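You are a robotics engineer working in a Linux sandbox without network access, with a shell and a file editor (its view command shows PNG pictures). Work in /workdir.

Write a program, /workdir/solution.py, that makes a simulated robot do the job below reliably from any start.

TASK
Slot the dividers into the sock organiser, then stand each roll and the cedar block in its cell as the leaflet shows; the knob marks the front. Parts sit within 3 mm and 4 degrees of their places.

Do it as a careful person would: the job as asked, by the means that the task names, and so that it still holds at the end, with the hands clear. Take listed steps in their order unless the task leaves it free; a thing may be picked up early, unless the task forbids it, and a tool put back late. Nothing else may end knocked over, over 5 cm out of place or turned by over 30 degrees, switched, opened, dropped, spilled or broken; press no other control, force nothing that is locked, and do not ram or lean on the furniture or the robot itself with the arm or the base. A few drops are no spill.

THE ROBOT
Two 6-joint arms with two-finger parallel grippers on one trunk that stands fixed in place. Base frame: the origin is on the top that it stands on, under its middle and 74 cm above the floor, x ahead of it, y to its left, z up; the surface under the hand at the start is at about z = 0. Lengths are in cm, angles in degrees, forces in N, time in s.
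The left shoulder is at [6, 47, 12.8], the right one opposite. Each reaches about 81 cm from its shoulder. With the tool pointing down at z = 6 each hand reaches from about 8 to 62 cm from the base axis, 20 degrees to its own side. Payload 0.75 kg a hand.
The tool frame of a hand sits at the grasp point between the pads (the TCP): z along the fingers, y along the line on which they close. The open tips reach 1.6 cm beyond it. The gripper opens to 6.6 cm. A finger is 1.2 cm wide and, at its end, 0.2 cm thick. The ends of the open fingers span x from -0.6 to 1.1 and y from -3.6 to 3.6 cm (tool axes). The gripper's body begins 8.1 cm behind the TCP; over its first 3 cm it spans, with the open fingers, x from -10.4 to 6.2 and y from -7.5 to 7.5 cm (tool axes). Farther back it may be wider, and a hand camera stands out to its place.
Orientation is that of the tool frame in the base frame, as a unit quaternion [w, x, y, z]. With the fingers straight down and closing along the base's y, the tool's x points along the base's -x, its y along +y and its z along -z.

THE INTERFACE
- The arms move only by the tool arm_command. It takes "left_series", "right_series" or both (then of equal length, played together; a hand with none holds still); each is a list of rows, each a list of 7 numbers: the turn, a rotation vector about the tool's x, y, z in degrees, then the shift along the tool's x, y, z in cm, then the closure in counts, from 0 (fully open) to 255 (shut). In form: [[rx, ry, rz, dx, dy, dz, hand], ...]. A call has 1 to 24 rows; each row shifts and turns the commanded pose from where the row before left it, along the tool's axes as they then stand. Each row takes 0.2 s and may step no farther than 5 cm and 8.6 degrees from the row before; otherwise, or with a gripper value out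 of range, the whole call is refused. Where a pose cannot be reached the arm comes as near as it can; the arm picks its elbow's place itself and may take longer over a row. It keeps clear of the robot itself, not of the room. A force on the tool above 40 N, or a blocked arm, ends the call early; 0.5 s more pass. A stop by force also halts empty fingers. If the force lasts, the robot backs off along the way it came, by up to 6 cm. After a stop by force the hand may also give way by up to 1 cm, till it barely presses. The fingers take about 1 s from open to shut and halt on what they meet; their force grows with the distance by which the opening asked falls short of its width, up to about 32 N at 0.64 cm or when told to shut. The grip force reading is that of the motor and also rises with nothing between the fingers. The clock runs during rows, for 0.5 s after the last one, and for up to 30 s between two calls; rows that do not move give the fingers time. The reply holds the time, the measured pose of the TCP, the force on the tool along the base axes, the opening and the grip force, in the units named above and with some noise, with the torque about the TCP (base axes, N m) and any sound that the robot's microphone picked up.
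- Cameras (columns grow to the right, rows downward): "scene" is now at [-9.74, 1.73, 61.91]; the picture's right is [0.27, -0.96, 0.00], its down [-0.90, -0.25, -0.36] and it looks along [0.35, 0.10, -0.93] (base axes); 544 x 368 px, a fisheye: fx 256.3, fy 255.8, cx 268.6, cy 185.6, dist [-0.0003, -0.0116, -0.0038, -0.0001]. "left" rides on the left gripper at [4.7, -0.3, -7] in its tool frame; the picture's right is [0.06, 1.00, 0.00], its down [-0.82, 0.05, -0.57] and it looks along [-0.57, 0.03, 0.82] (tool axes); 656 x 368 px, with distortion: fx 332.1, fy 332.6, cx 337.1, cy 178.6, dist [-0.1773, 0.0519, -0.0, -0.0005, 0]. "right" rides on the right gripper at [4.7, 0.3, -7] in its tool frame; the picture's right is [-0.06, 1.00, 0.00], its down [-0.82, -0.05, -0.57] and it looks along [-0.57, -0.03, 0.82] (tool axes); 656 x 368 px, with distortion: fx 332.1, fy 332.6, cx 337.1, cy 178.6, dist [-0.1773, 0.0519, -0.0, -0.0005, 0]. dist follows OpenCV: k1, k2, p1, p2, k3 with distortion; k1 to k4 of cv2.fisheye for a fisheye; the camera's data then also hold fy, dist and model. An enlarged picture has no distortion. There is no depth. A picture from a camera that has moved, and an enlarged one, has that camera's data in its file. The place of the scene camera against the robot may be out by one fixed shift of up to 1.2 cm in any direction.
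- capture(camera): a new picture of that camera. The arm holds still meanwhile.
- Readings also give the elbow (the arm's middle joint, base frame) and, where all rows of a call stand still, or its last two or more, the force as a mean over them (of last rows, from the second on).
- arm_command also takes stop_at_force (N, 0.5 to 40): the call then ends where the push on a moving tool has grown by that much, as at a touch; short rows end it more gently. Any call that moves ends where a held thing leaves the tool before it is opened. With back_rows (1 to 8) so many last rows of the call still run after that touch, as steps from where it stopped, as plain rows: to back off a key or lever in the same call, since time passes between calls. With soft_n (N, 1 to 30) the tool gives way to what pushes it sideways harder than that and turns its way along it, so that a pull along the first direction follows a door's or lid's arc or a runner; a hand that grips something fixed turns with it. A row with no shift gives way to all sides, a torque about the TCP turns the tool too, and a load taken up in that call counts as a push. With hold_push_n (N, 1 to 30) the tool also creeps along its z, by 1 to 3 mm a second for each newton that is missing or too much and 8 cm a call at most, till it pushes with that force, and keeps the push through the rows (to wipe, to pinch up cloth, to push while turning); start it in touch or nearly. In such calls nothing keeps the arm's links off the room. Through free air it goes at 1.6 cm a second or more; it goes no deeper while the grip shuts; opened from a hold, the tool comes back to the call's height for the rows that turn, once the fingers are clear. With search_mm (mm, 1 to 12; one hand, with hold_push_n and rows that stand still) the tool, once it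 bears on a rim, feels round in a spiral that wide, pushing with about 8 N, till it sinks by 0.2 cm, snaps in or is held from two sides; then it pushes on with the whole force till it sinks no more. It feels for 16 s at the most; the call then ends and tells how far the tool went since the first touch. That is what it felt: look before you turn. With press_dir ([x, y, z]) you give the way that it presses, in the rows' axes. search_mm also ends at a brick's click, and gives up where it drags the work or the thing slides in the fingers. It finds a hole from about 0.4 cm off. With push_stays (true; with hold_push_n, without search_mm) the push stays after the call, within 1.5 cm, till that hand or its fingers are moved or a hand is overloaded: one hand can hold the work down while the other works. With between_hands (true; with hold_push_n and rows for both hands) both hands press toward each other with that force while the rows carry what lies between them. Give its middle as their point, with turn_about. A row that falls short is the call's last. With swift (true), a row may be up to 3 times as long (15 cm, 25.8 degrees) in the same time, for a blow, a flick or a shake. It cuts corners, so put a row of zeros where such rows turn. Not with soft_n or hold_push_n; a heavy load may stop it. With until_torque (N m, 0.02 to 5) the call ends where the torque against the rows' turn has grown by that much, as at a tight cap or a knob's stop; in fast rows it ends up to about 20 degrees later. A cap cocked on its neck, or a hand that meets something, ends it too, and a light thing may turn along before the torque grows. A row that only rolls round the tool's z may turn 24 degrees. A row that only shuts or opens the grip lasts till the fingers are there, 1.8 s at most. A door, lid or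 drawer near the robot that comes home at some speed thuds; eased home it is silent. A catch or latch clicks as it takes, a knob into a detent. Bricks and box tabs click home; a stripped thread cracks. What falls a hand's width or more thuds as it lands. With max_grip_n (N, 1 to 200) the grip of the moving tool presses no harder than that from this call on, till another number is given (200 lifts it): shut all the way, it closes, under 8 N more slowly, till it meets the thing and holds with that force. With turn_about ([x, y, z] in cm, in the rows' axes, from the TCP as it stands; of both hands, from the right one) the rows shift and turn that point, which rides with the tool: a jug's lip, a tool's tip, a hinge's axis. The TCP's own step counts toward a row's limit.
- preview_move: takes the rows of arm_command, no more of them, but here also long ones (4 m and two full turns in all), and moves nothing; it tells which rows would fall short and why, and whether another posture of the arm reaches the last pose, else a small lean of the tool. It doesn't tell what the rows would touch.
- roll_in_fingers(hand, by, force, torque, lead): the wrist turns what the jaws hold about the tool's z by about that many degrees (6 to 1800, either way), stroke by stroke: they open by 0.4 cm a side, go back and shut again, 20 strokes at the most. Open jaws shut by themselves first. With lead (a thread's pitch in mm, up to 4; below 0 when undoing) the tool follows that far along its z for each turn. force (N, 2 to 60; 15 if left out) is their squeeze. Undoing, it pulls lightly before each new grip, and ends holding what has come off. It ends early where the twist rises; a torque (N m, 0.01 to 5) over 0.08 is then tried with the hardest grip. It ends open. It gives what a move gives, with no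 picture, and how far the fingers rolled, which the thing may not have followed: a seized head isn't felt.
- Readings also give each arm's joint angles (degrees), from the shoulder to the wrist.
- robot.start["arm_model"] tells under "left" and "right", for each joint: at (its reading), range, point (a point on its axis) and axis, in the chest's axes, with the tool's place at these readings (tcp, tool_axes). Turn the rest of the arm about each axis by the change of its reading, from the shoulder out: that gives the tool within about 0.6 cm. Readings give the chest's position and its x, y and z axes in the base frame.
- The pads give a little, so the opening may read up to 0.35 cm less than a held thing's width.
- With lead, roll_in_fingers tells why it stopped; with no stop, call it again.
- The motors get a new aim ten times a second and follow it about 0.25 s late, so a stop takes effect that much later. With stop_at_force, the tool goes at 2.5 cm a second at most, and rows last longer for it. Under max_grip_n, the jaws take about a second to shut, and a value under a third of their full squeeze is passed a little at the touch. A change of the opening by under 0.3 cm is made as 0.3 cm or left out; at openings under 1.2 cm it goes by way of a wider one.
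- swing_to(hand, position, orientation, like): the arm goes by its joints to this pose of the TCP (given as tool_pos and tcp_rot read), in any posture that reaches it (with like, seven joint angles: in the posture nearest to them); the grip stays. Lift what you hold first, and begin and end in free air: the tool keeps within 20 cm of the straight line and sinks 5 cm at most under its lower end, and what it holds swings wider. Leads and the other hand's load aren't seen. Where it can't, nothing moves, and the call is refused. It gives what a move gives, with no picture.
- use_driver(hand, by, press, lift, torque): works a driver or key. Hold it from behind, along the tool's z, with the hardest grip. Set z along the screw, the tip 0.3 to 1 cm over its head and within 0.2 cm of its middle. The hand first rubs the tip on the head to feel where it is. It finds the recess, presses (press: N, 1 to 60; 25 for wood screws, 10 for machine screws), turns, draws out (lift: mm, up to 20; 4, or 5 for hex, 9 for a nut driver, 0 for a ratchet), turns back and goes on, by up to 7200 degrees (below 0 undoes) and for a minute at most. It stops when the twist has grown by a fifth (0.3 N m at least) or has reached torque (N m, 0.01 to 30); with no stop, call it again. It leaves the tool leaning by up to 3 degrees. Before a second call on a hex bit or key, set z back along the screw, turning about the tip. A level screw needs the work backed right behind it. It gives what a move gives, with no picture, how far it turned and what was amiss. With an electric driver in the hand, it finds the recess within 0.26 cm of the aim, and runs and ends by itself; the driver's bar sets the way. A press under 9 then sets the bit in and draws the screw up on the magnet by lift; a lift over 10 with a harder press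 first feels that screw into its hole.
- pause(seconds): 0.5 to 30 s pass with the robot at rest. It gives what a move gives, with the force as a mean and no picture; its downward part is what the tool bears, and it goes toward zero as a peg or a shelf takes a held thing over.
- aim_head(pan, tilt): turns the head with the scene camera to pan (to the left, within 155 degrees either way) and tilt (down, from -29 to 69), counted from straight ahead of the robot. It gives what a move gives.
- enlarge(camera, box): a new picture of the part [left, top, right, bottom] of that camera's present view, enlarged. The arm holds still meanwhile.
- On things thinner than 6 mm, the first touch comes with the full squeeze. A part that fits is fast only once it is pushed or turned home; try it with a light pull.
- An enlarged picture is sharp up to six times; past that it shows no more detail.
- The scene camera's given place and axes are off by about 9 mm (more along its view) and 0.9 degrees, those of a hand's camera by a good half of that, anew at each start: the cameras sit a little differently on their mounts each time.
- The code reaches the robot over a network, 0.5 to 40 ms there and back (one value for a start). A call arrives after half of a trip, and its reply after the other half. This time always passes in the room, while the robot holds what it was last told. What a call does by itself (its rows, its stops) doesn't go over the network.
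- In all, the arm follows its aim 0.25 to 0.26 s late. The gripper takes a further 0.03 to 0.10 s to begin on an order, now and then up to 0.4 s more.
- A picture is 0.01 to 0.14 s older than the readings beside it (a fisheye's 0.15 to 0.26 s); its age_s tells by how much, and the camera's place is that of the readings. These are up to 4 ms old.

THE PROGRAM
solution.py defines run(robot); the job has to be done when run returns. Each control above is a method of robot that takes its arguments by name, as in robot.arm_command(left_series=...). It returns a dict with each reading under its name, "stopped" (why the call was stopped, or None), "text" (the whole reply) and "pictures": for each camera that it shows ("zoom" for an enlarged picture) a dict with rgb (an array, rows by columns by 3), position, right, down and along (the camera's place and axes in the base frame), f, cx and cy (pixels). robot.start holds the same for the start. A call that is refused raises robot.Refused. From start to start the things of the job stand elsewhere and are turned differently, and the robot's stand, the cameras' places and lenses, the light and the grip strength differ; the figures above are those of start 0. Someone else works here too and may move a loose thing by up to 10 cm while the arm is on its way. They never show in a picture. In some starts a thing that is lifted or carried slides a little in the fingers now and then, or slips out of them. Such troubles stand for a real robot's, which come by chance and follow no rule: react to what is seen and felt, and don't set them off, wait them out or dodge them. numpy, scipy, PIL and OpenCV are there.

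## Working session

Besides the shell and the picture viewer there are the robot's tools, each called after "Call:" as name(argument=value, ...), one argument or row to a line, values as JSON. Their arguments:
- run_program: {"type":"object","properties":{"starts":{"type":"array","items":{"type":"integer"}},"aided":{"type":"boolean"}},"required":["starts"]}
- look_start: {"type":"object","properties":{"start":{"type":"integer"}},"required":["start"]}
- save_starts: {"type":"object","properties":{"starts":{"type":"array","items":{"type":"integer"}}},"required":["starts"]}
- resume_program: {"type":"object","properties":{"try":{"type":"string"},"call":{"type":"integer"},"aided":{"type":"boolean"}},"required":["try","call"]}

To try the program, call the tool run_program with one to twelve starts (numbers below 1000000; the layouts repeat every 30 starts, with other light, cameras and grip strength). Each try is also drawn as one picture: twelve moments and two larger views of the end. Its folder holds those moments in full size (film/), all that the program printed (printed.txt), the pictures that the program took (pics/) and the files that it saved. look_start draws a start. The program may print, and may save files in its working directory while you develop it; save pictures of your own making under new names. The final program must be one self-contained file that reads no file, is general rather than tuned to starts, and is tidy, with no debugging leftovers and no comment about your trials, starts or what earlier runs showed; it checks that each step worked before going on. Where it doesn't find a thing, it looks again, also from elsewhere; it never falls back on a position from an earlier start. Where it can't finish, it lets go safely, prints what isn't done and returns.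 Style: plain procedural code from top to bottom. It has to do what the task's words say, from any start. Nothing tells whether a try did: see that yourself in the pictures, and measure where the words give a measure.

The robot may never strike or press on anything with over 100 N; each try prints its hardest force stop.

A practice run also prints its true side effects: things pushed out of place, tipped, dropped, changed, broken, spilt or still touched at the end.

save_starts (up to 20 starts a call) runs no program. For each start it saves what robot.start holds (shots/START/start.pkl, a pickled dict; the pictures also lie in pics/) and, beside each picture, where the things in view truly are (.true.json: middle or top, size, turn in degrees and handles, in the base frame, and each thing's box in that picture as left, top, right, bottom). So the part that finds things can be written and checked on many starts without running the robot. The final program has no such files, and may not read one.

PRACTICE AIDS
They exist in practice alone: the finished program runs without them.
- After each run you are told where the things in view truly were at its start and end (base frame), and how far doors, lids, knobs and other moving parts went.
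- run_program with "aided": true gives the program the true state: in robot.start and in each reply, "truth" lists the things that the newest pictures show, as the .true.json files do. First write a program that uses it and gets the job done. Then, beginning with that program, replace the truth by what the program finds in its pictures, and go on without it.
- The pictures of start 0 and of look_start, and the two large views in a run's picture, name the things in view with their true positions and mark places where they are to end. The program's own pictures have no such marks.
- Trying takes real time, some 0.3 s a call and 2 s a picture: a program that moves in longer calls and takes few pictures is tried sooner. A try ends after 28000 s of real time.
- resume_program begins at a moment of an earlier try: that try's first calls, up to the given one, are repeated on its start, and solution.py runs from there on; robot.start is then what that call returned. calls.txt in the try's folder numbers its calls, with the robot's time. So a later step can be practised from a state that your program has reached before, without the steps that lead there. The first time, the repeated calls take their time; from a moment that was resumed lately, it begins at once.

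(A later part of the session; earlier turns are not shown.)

```bash
cd /workdir && wc -l src/*.py && cat src/00_head.py src/10_geometry.py src/20_arm.py
```

```text
   69 src/00_head.py
   61 src/10_geometry.py
  190 src/20_arm.py
  170 src/30_shapes.py
  155 src/40_fit.py
  293 src/50_look.py
   41 src/55_leaflet.py
   93 src/60_plan.py
  191 src/70_act.py
   93 src/90_run.py
 1356 total
"""Slots the dividers into the sock organiser and stands the rolls in their cells.

Lengths are in cm, angles in degrees, poses are 4 x 4 matrices.
"""
import cv2
import numpy as np
from scipy.ndimage import binary_fill_holes, binary_opening
from scipy.optimize import linear_sum_assignment
from scipy.signal import fftconvolve
from scipy.spatial import ConvexHull
from scipy.spatial.transform import Rotation

HANDS = ('left', 'right')
OTHER = dict(zip(HANDS, HANDS[::-1]))
JOINTS = [0, 1, 3, 4, 5, 6]
ARM_LENGTH, ELBOW_ROOM = 59.8, 2.0
FRICTION = np.array([0.14, 0.85, 0.45, 0.3, 0.25, 0.25])
SAG = np.array([0, 0, -0.4, 0, 0.1, 0])
STEERING = np.array([0.6, 0.6, 0.6, 2, 2, 2])
ARM_ERRORS = np.array([0.9, 0.5, 0.5, 2.5, 1.5, 2.5, *[0.12] * 3, *[0.4] * 3, *[0.6] * 3, *[0.06] * 3, *[0.15] * 3])
OPENING = 6.6
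TIP = np.array([0.28, 0, 1.7])
FINGER = np.array([[0.78, 0, 1.7], [-0.22, 0, 1.7], [-2.3, 0.58, -4], [0.78, 0.17, 1.7], [1.51, 1.8, -2],
                   [-1, 3, -4], [2.1, 0.3, -4]])
KNUCKLE = np.array([[x, y, z] for x, z in ((1.7, -2.8), (2.2, -4), (1.5, -8), (-2.5, -8), (-1, -3)) for y in (0.9, 3.2)])
CAMERA_BODY = np.array([[x, y, z] for x, z in ((2.6, -8.5), (6.8, -5.5), (8.5, -8), (4.3, -11)) for y in (-3, 3)])

INSIDE = (10.0, 14.0)
WALL, FLOOR, RIM = 1.0, 0.78, 5.8
PANEL = (1.37, 15.25, 8.72)
LONG_SLOTS = (-10 / 3, 10 / 3)
SHORT_SLOTS = (-7.0, 0.0, 7.0)
BOARD, BOARD_HEIGHT = 0.4, 5.0
CLEAR = 10.2
SEEN = 0.35
RELAY_COST = 6
UNREACHABLE = 'no hand can reach it'

# Heights of a divider's middle at which it meets the rims, and at which a short one rests astride the long ones.
ON_RIMS, ASTRIDE = 8.28, 5.78
GATES = {'long': (ON_RIMS,), 'short': (ON_RIMS, ASTRIDE)}

# Radius, height and rounding of the rims.
SOCK, TIE, CEDAR = (2.53, 7.2, 0.95), (2.5, 7.6, 0.85), (2.32, 7.0, 0.35)
SPIRAL_PITCH, SPIRAL_RADIUS, SPIRAL_DEPTH = 0.56, 1.85, 0.15

BRIGHT, DARK = (0.4, 0.4, 0.3), (-0.4, -0.4, -0.3)
CREAM, LILAC, WOOD = (1.2, 0.6, -0.9), (0.4, 0, 0.7), (1.0, 0, -0.9)

# Colours are logarithms of lightness, red to green and blue to green, against the organiser's grey floor.
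# Drawn colours are against the leaflet's paper, with the pattern's contrast as a fourth figure.
# A tint weighs red, green and blue so that the thing stands out from what lies round it.
ROLLS = {
    'white': {'size': SOCK, 'colour': (0.1, 0.02, -0.09), 'drawn': (-0.33, 0, -0.05, 0.19), 'tint': (0.9, 0.4, -0.3)},
    'black': {'size': SOCK, 'colour': (-1.05, 0, -0.02), 'drawn': (-0.69, 0, 0, 0.21), 'tint': DARK},
    'yellow': {'size': SOCK, 'colour': (-0.35, 0.21, -0.81), 'drawn': (-0.83, 0.2, -0.8, 0.18), 'tint': (0.4, 0.6, -1)},
    'green': {'size': SOCK, 'colour': (-0.6, -0.34, -0.38), 'drawn': (-1.13, -0.44, -0.38, 0.14), 'tint': (-0.5, 1.3, -0.9)},
    'cedar': {'size': CEDAR, 'colour': (-0.75, 0.42, -0.3), 'drawn': (-1.11, 0.41, -0.19, 0.02), 'tint': (1, -0.7, -0.3)},
    'purple': {'size': TIE, 'colour': (-0.6, 0.29, 0.5), 'drawn': (-1.1, 0.24, 0.53, 0.09), 'tint': (0.4, -1.4, 1)},
    'red': {'size': TIE, 'colour': (-0.65, 0.78, -0.03), 'drawn': (-1.17, 0.77, 0.04, 0.1), 'tint': (1, -1, 0)},
}
CONTENTS = ('white', 'white', 'black', 'black', 'yellow', 'green', 'cedar', 'purple', 'red')
EMPTY_CELL = (-0.72, -0.02, 0.04, 0.02)
WOOD_COLOUR = (-0.7, 0.33, -0.6)
PATCHES = (((33, 33), (23, 18)), ((33, 0), (23, 16)), ((33, -33), (23, 18)))
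HEAD_POSES = ((0, 58), (0, 50), (25, 58), (-25, 58))
PARKED = {'left': (32, 40, 24), 'right': (34, -38, 24)}


# ---------------------------------------------------------------- frames

def turn(vector):
    """Rotation matrix of a rotation vector in degrees."""
    return cv2.Rodrigues(np.radians(np.asarray(vector, float)))[0]


def turn_vector(rotation):
    return Rotation.from_matrix(rotation).as_rotvec(degrees=True)


def frame(place=(0, 0, 0), rotation=np.eye(3)):
    pose = np.eye(4)
    pose[:3, :3] = rotation
    pose[:3, 3] = place
    return pose


def level(x, y, z, yaw=0.0):
    return frame((x, y, z), turn((0, 0, yaw)))


def inverse(pose):
    return np.linalg.inv(pose)


def apply(pose, points):
    return np.asarray(points, float) @ pose[:3, :3].T + pose[:3, 3]


def nudge(pose, step):
    """Shift a pose and turn it about its own origin, both in base axes."""
    return frame(pose[:3, 3] + step[:3], turn(turn_vector(turn(step[3:]) @ pose[:3, :3])))


def raised(pose, height):
    return frame(pose[:3, 3] + (0, 0, height), pose[:3, :3])


def offset(pose, other):
    """The nudge that takes other to pose."""
    return np.r_[pose[:3, 3] - other[:3, 3], turn_vector(pose[:3, :3] @ other[:3, :3].T)]


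def apart(pose, other):
    return np.linalg.norm(pose[:2, 3] - other[:2, 3])


def yaw_of(pose):
    return np.degrees(np.arctan2(pose[1, 0], pose[0, 0]))


def lean_of(pose):
    return np.degrees(np.arccos(np.clip(pose[2, 2], -1, 1)))


def tool_turn(yaw, tilt=0.0):
    """Fingers down, camera looking toward yaw; a tilt swings the fingers that way."""
    return turn((0, 0, yaw)) @ np.diag([-1.0, 1.0, -1.0]) @ turn((0, -tilt, 0))


# ---------------------------------------------------------------- the arms

def make_arm(start, hand):
    """An arm's kinematics, and a model of how its true pose differs from its readings.

    The error holds joint offsets, a tool offset, a shift of the base and a remainder that changes with posture.
    """
    model, chest = start['arm_model'][hand], np.array(start['chest position'])
    w, x, y, z = start[hand + '_tcp_rot']
    tool = frame(start[hand + '_tool_pos'], Rotation.from_quat([x, y, z, w]).as_matrix())
    arm = {'name': hand, 'at': np.array(model['at'])[JOINTS], 'range': np.array(model['range'])[JOINTS],
           'points': np.array(model['point'])[JOINTS] + chest, 'axes': unit(np.array(model['axis'])[JOINTS]),
           'tool': frame(model['tcp'] + chest, turn(turn_vector(np.array(model['tool_axes']).T))),
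           'error': np.zeros(len(ARM_ERRORS)), 'doubt': np.diag(ARM_ERRORS ** 2),
           'closure': 0, 'held': None, 'mount': inverse(tool) @ camera_pose(start['pictures'][hand])}
    arm['camera'] = {'carrier': arm}
    return arm


def forward(arm, angles):
    """Tool pose, its change per degree of each joint, and the joints' places."""
    rotation, shift = np.eye(3), np.zeros(3)
    axes, points = np.zeros((6, 3)), np.zeros((6, 3))
    for j in range(6):
        axes[j] = rotation @ arm['axes'][j]
        points[j] = rotation @ arm['points'][j] + shift
        rotation = rotation @ turn(arm['axes'][j] * (angles[j] - arm['at'][j]))
        shift = points[j] - rotation @ arm['points'][j]
    pose = frame(shift, rotation) @ arm['tool']
    return pose, np.vstack([np.radians(np.cross(axes, pose[:3, 3] - points).T), axes.T]), points


def true_pose(arm, angles):
    """Where the tool truly is at these readings, and how that changes with the error model."""
    joints, tool, base, rest = np.split(arm['error'], (6, 12, 15))
    pose, rates, _ = forward(arm, angles + joints)
    pose = nudge(pose @ nudge(np.eye(4), tool), rest + np.r_[base, 0, 0, 0])
    return pose, np.hstack([rates, np.kron(np.eye(2), pose[:3, :3]), np.eye(6, 3), np.eye(6)])


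def solve_joints(arm, pose):
    """Joint readings that truly give a tool pose, elbow up, or None if it is out of reach."""
    joints, tool, base, rest = np.split(arm['error'], (6, 12, 15))
    pose = nudge(pose, -rest - np.r_[base, 0, 0, 0]) @ inverse(nudge(np.eye(4), tool))
    wrist = apply(pose, apply(inverse(arm['tool']), arm['points'][4])) - arm['points'][1]
    if np.linalg.norm(wrist) > ARM_LENGTH:
        return None
    angles = np.array([np.degrees(np.arctan2(wrist[1], wrist[0])) * arm['axes'][0, 2], 10, 80, 0, 80, 0.0])
    angles[5] = yaw_of(inverse(forward(arm, angles)[0]) @ pose) * np.sign(arm['axes'][5] @ arm['tool'][:3, 2])
    for _ in range(30):
        now, rates, _ = forward(arm, angles)
        miss = offset(pose, now)
        if np.abs(miss).max() < 1e-3:
            angles -= joints
            return angles if ((angles > arm['range'][:, 0] + 3) & (angles < arm['range'][:, 1] - 3)).all() else None
        step = np.linalg.solve(rates.T @ rates + 1e-5 * np.eye(6), rates.T @ miss)
        angles += step * min(1, 25 / np.abs(step).max())
        angles[2] = max(angles[2], arm['range'][2, 0] + 14)
    return None


def set_angles(arm, angles):
    """Move the arm's model, with its camera and what it holds, to these readings."""
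    kept = np.r_[np.ones(15), np.full(6, 0.97 * np.exp(-np.linalg.norm(angles - arm.get('angles', angles)) / 20))]
    arm['error'] = arm['error'] * kept
    arm['doubt'] = arm['doubt'] * np.outer(kept, kept) + np.diag((1 - kept ** 2) * ARM_ERRORS ** 2)
    arm['angles'], arm['pose'] = angles, true_pose(arm, angles)[0]
    arm['camera']['pose'] = arm['pose'] @ arm['mount']
    if arm['held']:
        arm['held']['pose'] = arm['pose'] @ arm['held']['grip']


def take_readings(state, reply):
    """Update both arms from a reply; the position reading refines the coarser joint angles."""
    for hand in HANDS:
        arm = state[hand]
        angles = np.array(reply[hand + '_joint angles'], float)[JOINTS]
        pose, rates, joints = forward(arm, angles)
        miss = np.array(reply[hand + '_tool_pos']) - pose[:3, 3]
        set_angles(arm, angles + rates[:3].T @ np.linalg.solve(rates[:3] @ rates[:3].T + 0.003 * np.eye(3), miss))
        arm['width'], arm['force'] = reply[hand + '_gripper_width'], np.array(reply[hand + '_ft_force'])
        arm['shape'] = arm_shape(arm['width'], apply(inverse(pose), joints))
        arm.setdefault('aim', arm['angles'])


def drive(state, arm, aims, pace=3.0, **options):
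    """Send the arm's aim through joint postures, the TCP on straight lines; tells why it stopped, if it did."""
    rows, last = [], forward(arm, arm['aim'])[0]
    for aim in aims:
        begin, end = last[:3, 3], forward(arm, aim)[0][:3, 3]
        count = int(max(np.linalg.norm(end - begin) / pace, np.linalg.norm(aim - arm['aim']) / min(5, 2.5 * pace))) + 1
        for share in np.arange(1, count + 1) / count:
            rotation = forward(arm, arm['aim'] + share * (aim - arm['aim']))[0][:3, :3]
            pose = frame(begin + share * (end - begin), rotation)
            step, last = inverse(last) @ pose, pose
            rows.append([*turn_vector(step[:3, :3]).tolist(), *step[:3, 3].tolist(), arm['closure']])
        arm['aim'] = aim
    for first in range(0, len(rows), 24):
        reply = state['robot'].arm_command(**{arm['name'] + '_series': rows[first:first + 24]}, **options)
        take_readings(state, reply)
        if reply['stopped']:
            arm['aim'] = arm['angles']
            return reply['stopped']
    return None


def set_opening(state, arm, width, **options):
    arm['closure'] = int(np.clip(round(255 * (1 - width / OPENING)), 0, 255))
    return drive(state, arm, [arm['aim']], **options)


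def move(state, arm, poses, pace=3.0):
    """Go through tool poses, leading each joint by its friction; where they end shows how the aim has drifted."""
    aims, before = [], arm['angles']
    for pose in poses:
        angles = solve_joints(arm, pose)
        if angles is None:
            return 'out of reach'
        sense, before = np.clip(2 * (angles - before), -1, 1), angles
        aims.append(angles + SAG + FRICTION * sense)
    stopped = drive(state, arm, aims + aims[-1:], pace)
    if not stopped:
        arm['aim'] = arm['aim'] + 0.4 * sense ** 2 * np.clip(arm['angles'] - before, -1, 1)
    return stopped


def lower(state, arm, pose, step, tolerance=0.3):
    """Go down to a pose in steps that steer over it; ends early where the tool bears on something."""
    lag, waits = 0.0, 0
    while waits < 7 and lag < (0.5 if arm['force'][2] > 8.5 else 1.8):
        miss, height = offset(pose, arm['pose']), arm['pose'][2, 3]
        down = miss[2] > -0.12
        astray = np.hypot(*miss[:2]) > (tolerance if down else 0.3) or np.linalg.norm(miss[3:]) > 2
        if down and not astray:
            return
        drop = 0 if down or astray else min(step, 0.05 - miss[2])
        change = np.clip(0.7 * miss, -STEERING, STEERING)
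        change[2] = -drop
        aim = arm['aim'] + np.linalg.solve(true_pose(arm, arm['angles'])[1][:, :6], change)
        if drive(state, arm, [aim, aim]):
            return
        lag, waits = max(0, lag + drop - height + arm['pose'][2, 3]), waits + (drop == 0)


def can_hold(arm, angles):
    """Whether there is such a posture, and its elbow stays clear of a wall beside the robot."""
    return angles is not None and abs(forward(arm, angles)[2][2, 1]) - abs(arm['points'][1, 1]) < ELBOW_ROOM


def in_reach(arm, pose):
    """A pose, shifted toward the shoulder or away from it as far as it takes for the arm to hold it."""
    inward = unit((arm['points'][1] - pose[:3, 3]) * (1, 1, 0))
    ways = (frame(pose[:3, 3] + inward * length, pose[:3, :3]) for length in sorted(np.arange(-20, 20, 0.25), key=abs))
    return next((way for way in ways if can_hold(arm, solve_joints(arm, way))), pose)


def way_between(arm, begin, end):
    """Poses from one to another, along the straight line where the arm can hold them."""
    first, last = solve_joints(arm, begin), solve_joints(arm, end)
    if first is None or last is None:
        return [begin, end]
    shares = np.linspace(0, 1, 2 + int(apart(begin, end) / 5))
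    return [in_reach(arm, frame(begin[:3, 3] + share * (end - begin)[:3, 3],
                                true_pose(arm, first + share * (last - first))[0][:3, :3])) for share in shares]


def lift(state, arm, height):
    """Go straight up; the joints' friction is turned round first, so that the tool doesn't swerve."""
    return move(state, arm, [in_reach(arm, raised(arm['pose'], share)) for share in (0.4, height / 2, height)], 1.5)


def lifted(pose, points, height=CLEAR):
    """A tool pose, raised till some points that ride with it clear all that stands on the table."""
    return raised(pose, max(0, height - apply(pose, points)[:, 2].min()))


def travel(state, arm, pose):
    """Up, over everything, and down to a pose."""
    held = arm['held']
    points = apply(held['grip'], held['shape']['corners']) if held else [TIP]
    return move(state, arm, way_between(arm, *(in_reach(arm, lifted(end, points)) for end in (arm['pose'], pose))) + [pose])


def park(state, arm):
    pose = frame(PARKED[arm['name']], tool_turn(0))
    if np.linalg.norm(offset(pose, arm['pose'])[:3]) > 3:
        low, high = (in_reach(arm, lifted(arm['pose'], [TIP], height)) for height in (CLEAR, CLEAR + 5))
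        move(state, arm, [low] + way_between(arm, high, pose))
```

```bash
cd /workdir && cat src/30_shapes.py src/40_fit.py
```

```text
# ---------------------------------------------------------------- shapes

def solid(corners):
    """Face planes of the convex hull of some points."""
    return np.unique(ConvexHull(corners).equations.round(6), axis=0)


def box_corners(low, high):
    return np.array([[x, y, z] for x in (low[0], high[0]) for y in (low[1], high[1]) for z in (low[2], high[2])])


def within(solids, points):
    return np.any([(points @ planes[:, :3].T + planes[:, 3]).max(axis=1) < 0 for planes in solids], axis=0)


def edge_rows(start, end, *traits):
    """Points along an edge, each with the edge's direction and other traits."""
    length = np.linalg.norm(end - start)
    count = max(1, round(length / 0.5))
    return [[start + (end - start) * (i + 0.5) / count, (end - start) / length, *traits] for i in range(count)]


def block_shape(boxes):
    """The solids and outer edges of a thing made of (low, high, tint) boxes."""
    solids = [solid(box_corners(low, high)) for low, high, _ in boxes]
    rows = []
    for low, high, tint in boxes:
        middle, half = np.add(low, high) / 2, np.subtract(high, low) / 2
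        for axis in range(3):
            along, one, two = np.roll(np.eye(3), -axis, axis=0)
            for face, other in ((one, two), (one, -two), (-one, two), (-one, -two)):
                centre = middle + (face + other) * half
                rows += edge_rows(centre - along * half, centre + along * half, face, other, tint)
    rows = np.array(rows)
    points, one, two = rows[:, 0], 0.05 * rows[:, 2], 0.05 * rows[:, 3]
    flush = within(solids, points + one - two) ^ within(solids, points - one + two)
    corner = within(solids, points + one + two)
    return {'solids': solids, 'edges': rows[flush == corner], 'corners': np.vstack([box_corners(*b[:2]) for b in boxes])}


def organiser_shape():
    """Origin under the middle of the inside; x runs from the knob to the back."""
    deep, wide = INSIDE
    boxes = [((-deep, -wide - WALL, 0), (deep + WALL, wide + WALL, FLOOR), (0, 0, 0)),
             ((deep, -wide, FLOOR), (deep + WALL, wide, RIM), CREAM),
             ((-deep - PANEL[0], -PANEL[1], 0), (-deep, PANEL[1], PANEL[2]), LILAC),
             ((-deep - 4, -1.3, 3), (-deep - PANEL[0], 1.3, 5.8), (0, 0, 0))]
    for side in (-wide - WALL, wide):
        boxes.append(((-deep, side, FLOOR), (deep + WALL, side + WALL, RIM), CREAM))
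    for side in (-wide, wide - 0.5):
        for x in LONG_SLOTS:
            for rib in (x - 0.68, x + 0.23):
                boxes.append(((rib, side, FLOOR), (rib + 0.45, side + 0.5, RIM - 0.2), BRIGHT))
    shape = block_shape(boxes)
    edges = shape['edges']
    rib_tops = (np.abs(edges[:, 0, 2] - RIM + 0.2) < 0.01) & (np.abs(edges[:, 1, 2]) < 0.5)
    shape['edges'] = edges[edges[:, 4].any(axis=1) & ~rib_tops]
    return shape


def divider_shape(length, notches, side):
    """Origin in the middle; x runs along it, and the notches open toward z on that side."""
    thick, high = BOARD / 2, BOARD_HEIGHT / 2
    cuts = np.r_[-length / 2, np.add.outer(notches, (-0.24, 0.24)).ravel(), length / 2].reshape(-1, 2)
    boxes = [((-length / 2, -thick, min(0, -side * high)), (length / 2, thick, max(0, -side * high)), WOOD)]
    boxes += [((a, -thick, min(0, side * high)), (b, thick, max(0, side * high)), WOOD) for a, b in cuts]
    probes = np.array([[x, 0, 1.5] for x in np.linspace(1 - length / 2, length / 2 - 1, 8)])
    return {**block_shape(boxes), 'height': BOARD_HEIGHT, 'probes': probes, 'colour': WOOD_COLOUR,
            'width': BOARD, 'approach': 2.4, 'release': 1.6}


def roll_shape(kind):
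    """Origin in the middle, z along the axis."""
    (radius, height, rounding), colour, tint = (ROLLS[kind][trait] for trait in ('size', 'colour', 'tint'))
    around = np.radians(np.arange(0, 360, 22.5))
    corners = np.array([[radius * np.cos(a), radius * np.sin(a), z] for a in around for z in (-height / 2, height / 2)])
    return {'solids': [solid(corners * 0.96)], 'corners': corners, 'radius': radius, 'height': height,
            'rounding': rounding, 'slack': 0.035, 'tint': tint, 'probes': corners[1::4] * (0.6, 0.6, 0.8), 'colour': colour,
            'width': 2 * radius, 'approach': OPENING, 'release': 2 * radius + 0.8}


def arm_shape(width, joints):
    """The fingers' outlines as their own camera sees them, and the bulk of the arm, in the tool's frame."""
    cube = box_corners((-3, -3, -3), (3, 3, 3))
    solids = [solid(box_corners((-10.4, -7.5, -13), (3, 7.5, -8.1))), solid(CAMERA_BODY + (0.6, 0, -0.9))]
    solids += [solid(np.vstack([cube + a, cube + b])) for a, b in zip(joints[1:5], [*joints[2:5], (0, 0, -12)])]
    rows = []
    for side in (1, -1):
        corners = (FINGER + (0, width / 2, 0)) * (1, side, 1)
        for a, b in ((0, 1), (0, 1), (1, 2), (3, 4)):
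            rows += edge_rows(corners[a], corners[b], unit(corners.mean(axis=0) - corners[a]), DARK)
        solids += [solid(corners), solid((KNUCKLE + (0, width / 2, 0)) * (1, side, 1))]
    return {'solids': solids, 'outline': np.array(rows)}


def unit(vectors):
    return vectors / np.maximum(np.linalg.norm(vectors, axis=-1, keepdims=True), 1e-9)


def roll_outline(shape, eye):
    """The silhouette of a cylinder with rounded rims."""
    radius, half = shape['radius'] - shape['rounding'], shape['height'] / 2 - shape['rounding']
    bearing = np.arctan2(eye[1], eye[0])
    graze = np.arccos(min(1, shape['radius'] / max(np.hypot(*eye[:2]), 1e-6)))
    rim = np.radians(np.arange(0, 360, 12.0))
    around = np.r_[rim, rim, np.repeat((bearing - graze, bearing + graze), 12)]
    heights = np.r_[np.repeat((half, -half), len(rim)), np.tile(np.linspace(-half, half, 12), 2)]
    outward = np.c_[np.cos(around), np.sin(around), 0 * around]
    points = outward * radius + np.outer(heights, (0, 0, 1))
    on_rim = np.arange(len(around)) < 2 * len(rim)
    along = np.where(on_rim[:, None], np.cross((0, 0, 1), outward), (0, 0, 1))
    normals = unit(np.cross(along, eye - points))
    normals *= np.sign((normals * outward).sum(axis=1))[:, None]
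    keep = np.where(on_rim, normals[:, 2] * heights >= 0, graze > 0)
    rows = np.stack([points + shape['rounding'] * normals, along, -normals, np.tile(shape['tint'], (len(points), 1))], axis=1)
    return rows[keep]


def spiral_outline(shape, phase, eye, focal):
    """Both flanks of the dark spiral on a roll's top, or nothing if a camera can't tell its turns apart."""
    radii = np.sqrt(np.linspace(0.25, SPIRAL_RADIUS ** 2, 40))[:, None]
    around = 2 * np.pi * radii / SPIRAL_PITCH - phase
    outward = np.c_[np.cos(around), np.sin(around), 0 * around]
    points = outward * radii + (0, 0, shape['height'] / 2 - SPIRAL_DEPTH)
    along = unit(outward * SPIRAL_PITCH + 2 * np.pi * radii * np.cross((0, 0, 1), outward))
    tints = np.tile(DARK, (len(radii), 1)) * np.exp(-0.45 * shape['colour'][0])
    rows = np.vstack([np.stack([points - 0.05 * inward, along, inward, tints], axis=1) for inward in (outward, -outward)])
    sight = eye - points
    return rows if (SPIRAL_PITCH * focal * sight[:, 2] / (sight ** 2).sum(axis=1)).min() > 4.8 else rows[:0]


def outline(thing, view):
    """Edge points that face a view's camera: place, direction, the way into the face, and tint."""
    pose, shape = thing['pose'], thing['shape']
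    eye = apply(inverse(pose), view['camera']['pose'][:3, 3])
    if 'phase' in thing:
        rows = np.vstack([roll_outline(shape, eye), spiral_outline(shape, thing['phase'], eye, view['f'])])
    elif 'radius' in shape:
        rows = roll_outline(shape, eye)
    elif 'outline' in shape:
        rows = shape['outline'].copy()
    else:
        points, along, one, two, tint = shape['edges'].transpose(1, 0, 2)
        sight = unit(eye - points)
        facing = np.array([(sight * one).sum(axis=1), (sight * two).sum(axis=1)])
        upward = np.array([one @ pose[2, :3], two @ pose[2, :3]])
        crease = facing.min(axis=0) > 0.03
        first = np.where(crease, upward[0] > upward[1], facing[0] > facing[1])
        keep = np.where(crease, upward.max(axis=0) > 0.8, facing.max(axis=0) > 0.03)
        rows = np.stack([points, along, -np.where(first[:, None], two, one),
                         np.where(crease[:, None], BRIGHT, tint)], axis=1)[keep]
    rows[:, :3] = rows[:, :3] @ pose[:3, :3].T
    rows[:, 0] += pose[:3, 3]
    return rows


def hidden(eye, points, things, margin=-0.03):
    """Which points lie behind one of the things, grown by the margin."""
    covered = np.zeros(len(points), bool)
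    for thing in things:
        local = inverse(thing['pose'])
        start, rays = apply(local, eye), (points - eye) @ local[:3, :3].T
        for planes in thing['shape']['solids']:
            closing = rays @ planes[:, :3].T + 1e-12
            meet = (margin - planes[:, 3] - planes[:, :3] @ start) / closing
            enter = np.where(closing < 0, meet, 0).max(axis=1, initial=0)
            covered |= (0 < enter) & (enter < np.where(closing > 0, meet, 1).min(axis=1, initial=1))
    return covered


# ---------------------------------------------------------------- fitting shapes to pictures

def camera_pose(picture):
    axes = np.array([picture['right'], picture['down'], picture['along']]).T
    return frame(picture['position'], turn(turn_vector(axes)))


def project(picture, camera, points):
    """Pixels of world points; those far outside the field of view land off the picture."""
    local = (np.asarray(points, float) - camera[:3, 3]) @ camera[:3, :3]
    flat = local[..., :2] / np.maximum(local[..., 2:], 0.01)
    square = (flat ** 2).sum(axis=-1, keepdims=True) + 1e-12
    if picture.get('model') == 'fisheye':
        angle = np.arctan(np.sqrt(square))
        flat = flat * angle * np.polyval([*picture['dist'][::-1], 1], angle ** 2) / np.sqrt(square)
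    elif 'dist' in picture:
        k1, k2, p1, p2, k3 = picture['dist']
        square = np.minimum(square, 3)
        flat = flat * (np.polyval([k3, k2, k1, 1], square) + 2 * flat @ [[p2], [p1]]) + square * (p2, p1)
    return flat * (picture['f'], picture.get('fy', picture['f'])) + (picture['cx'], picture['cy'])


def in_picture(picture, spots, border=3):
    return ((spots > border) & (spots < np.array(picture['rgb'].shape[1::-1]) - 1 - border)).all(axis=-1)


def colours_at(picture, spots):
    if 'smooth' not in picture:
        picture['smooth'] = cv2.GaussianBlur(picture['rgb'].astype(np.float32), (0, 0), 0.7)
    spots = np.asarray(spots, np.float32)
    rows = spots.reshape(-1, spots.shape[-2], 2)
    found = cv2.remap(picture['smooth'], rows, None, cv2.INTER_CUBIC, borderMode=cv2.BORDER_REPLICATE)
    return found.reshape(*spots.shape[:-1], 3)


def edge_peaks(picture, spots, normals, tints, reach):
    """Offsets and strengths of the best few steps toward the tint along each normal."""
    step = 0.5 if reach < 12 else 1.0
    offsets = np.arange(-reach - 2, reach + 2.01, step)
    line = spots[:, None] + offsets[:, None] * normals[:, None]
    aside = (normals[:, ::-1] * (1, -1))[:, None]
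    colours = sum(colours_at(picture, line + k * aside) for k in (-3, -1.5, 0, 1.5, 3)) / 5
    values, gap = (colours * tints[:, None]).sum(axis=2), round(1 / step)
    slope = values[:, 2 * gap:] - values[:, :-2 * gap]
    before, here, after = slope[:, :-2], slope[:, 1:-1], slope[:, 2:]
    contrast = here / (colours.mean(axis=2)[:, gap + 1:-gap - 1] + 30)
    strength = np.where((here >= before) & (here > after), np.tanh(np.maximum(contrast - 0.02, 0) / 0.08), 0)
    places = offsets[gap + 1:-gap - 1] + 0.5 * step * (before - after) / np.minimum(before - 2 * here + after, -1e-6)
    best = np.argsort(-strength, axis=1)[:, :2 + int(reach / 8)]
    return np.take_along_axis(places, best, 1), np.take_along_axis(strength, best, 1)


def rides_on(body, carrier):
    return body is carrier or (body.get('carrier') is not None and rides_on(body['carrier'], carrier))


def visible_edges(view, thing, scenery):
    camera = view['camera']['pose']
    rows = outline(thing, view)
    rows = rows[in_picture(view, project(view, camera, rows[:, 0]))]
    others = [other for other in scenery if other is not thing]
    hands = [other for other in others if 'angles' in other and not rides_on(thing, other)]
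    covered = hidden(camera[:3, 3], rows[:, 0] + 0.08 * rows[:, 2], others)
    if thing.get('kind') in ('organiser', 'long', 'short'):
        covered |= hidden(camera[:3, 3], rows[:, 0] + 0.08 * rows[:, 2], [thing])
    return rows[~(covered | hidden(camera[:3, 3], rows[:, 0], hands, 0.15))]


def measure_edges(view, thing, scenery, free, doubt):
    """For a thing's visible edge points: their motion per free parameter, and the edges found near them."""
    camera = view['camera']['pose']
    points, along, inward, tints = visible_edges(view, thing, scenery).transpose(1, 0, 2)
    if len(points) == 0:
        return None
    spots = project(view, camera, points)
    motion = (project(view, camera, points[:, None] + 0.01 * np.eye(3)) - spots[:, None]) / 0.01
    normals = unit(np.einsum('ni,nij->nj', along, motion))[:, ::-1] * (1, -1)
    normals *= np.sign(np.einsum('ni,nij,nj->n', inward, motion, normals))[:, None]
    pull = np.einsum('nij,nj->ni', motion, normals)
    rates = []
    for body, spread in free:
        sign = int(rides_on(thing, body)) - int(rides_on(view['camera'], body))
        rates.append(sign * np.c_[pull, np.radians(np.cross(points - body['pose'][:3, 3], pull))] @ spread)
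    rates = np.hstack(rates)
    noise = np.hypot(0.6, thing['shape'].get('slack', 0.015) * np.linalg.norm(pull, axis=1))
    reach = np.clip(np.max(3 * doubt * np.linalg.norm(rates, axis=1) + 4 * noise), 4, 100)
    places, strength = edge_peaks(view, spots, normals, tints, np.ceil(reach))
    padding = ((0, 0), (0, 14 - places.shape[1]))
    return rates / noise[:, None], np.pad(places / noise[:, None], padding), np.pad(strength, padding)


def match_edges(rates, places, strength, cloud, origin, scales):
    """Let a cloud of guesses slide onto the nearest edges; gives them with their scores."""
    used = strength.any(axis=0)
    places, strength = places[:, used].astype(np.float32), strength[:, used].astype(np.float32)
    squares = (rates[:, :, None] * rates[:, None]).reshape(len(rates), -1)
    for scale in scales:
        miss = (places - (cloud @ rates.T).astype(np.float32)[..., None]) / np.float32(scale)
        pull = strength / (1 + miss * miss) ** 2
        weight = pull.sum(axis=2) * 0.3 / scale ** 2
        stiffness = (weight @ squares).reshape(-1, rates.shape[1], rates.shape[1]) + np.eye(rates.shape[1])
        force = ((pull * miss).sum(axis=2) * 0.3 / scale) @ rates - cloud - origin
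        cloud = cloud + np.linalg.solve(stiffness, force[..., None])[..., 0]
    agreement = (strength / (1 + miss * miss)).max(axis=2, initial=0)
    return cloud, agreement, stiffness


def shift_bodies(bodies, free, change):
    for body, spread in free:
        motion = nudge(body['pose'], spread @ change[:spread.shape[1]]) @ inverse(body['pose'])
        change = change[spread.shape[1]:]
        for other in bodies:
            if rides_on(other, body):
                other['pose'] = motion @ other['pose']


def fit(views, things, scenery, free, guesses=120):
    """Move the free bodies, each within its spread, till the things' edges lie on those in the views.

    Each thing gets 'seen', its count of edge points in view, and 'support', the share of them that were found.
    """
    bodies = list({id(b): b for b in [*scenery, *things, *(v['camera'] for v in views), *(b for b, _ in free)]}.values())
    count = sum(spread.shape[1] for _, spread in free)
    total, random = np.zeros(count), np.random.default_rng(0)
    for thing in things:
        thing['seen'], thing['support'] = 0, 0.0
    for doubt, tries in ((1, guesses), (0.25, guesses // 3), (0, 1), (0, 1)):
        parts = [(thing, measure_edges(view, thing, scenery, free, doubt)) for view in views for thing in things]
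        parts = [(thing, part) for thing, part in parts if part is not None]
        if not parts:
            return np.eye(count)
        rates, places, strength = (np.vstack([part[i] for _, part in parts]) for i in range(3))
        cloud = np.zeros((1, count))
        if tries > 1:
            some = random.permutation(len(rates))[:350]
            for doubt in (doubt, 0.7 * doubt):
                stir = random.normal(size=(tries, count)) * doubt * (random.random((tries, count)) < 0.8)
                cloud = cloud[:1] + stir * (np.arange(tries) > 0)[:, None]
                cloud, agreement, _ = match_edges(rates[some], places[some], strength[some], cloud, total, (8, 6, 4, 3, 2, 2))
                cloud = cloud[[np.argmax(agreement.sum(axis=1) - 0.7 * ((cloud + total) ** 2).sum(axis=1))]]
        cloud, agreement, stiffness = match_edges(rates, places, strength, cloud, total, (2.5, 2, 1.5, 1.5, 1.5))
        shift_bodies(bodies, free, cloud[0])
        total += cloud[0]
    owners = np.concatenate([[id(thing)] * len(part[0]) for thing, part in parts])
    for thing in things:
        mine = agreement[0, owners == id(thing)]
        thing['seen'], thing['support'] = len(mine), mine.sum() / max(len(mine), 1)
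    return np.linalg.inv(stiffness[0])


def spread_of(shift, angle, axes=np.eye(3)):
    """Standard errors of a pose along and about the given axes."""
    return np.kron(np.eye(2), axes) * np.r_[np.broadcast_to(shift, 3), np.broadcast_to(angle, 3)]
```

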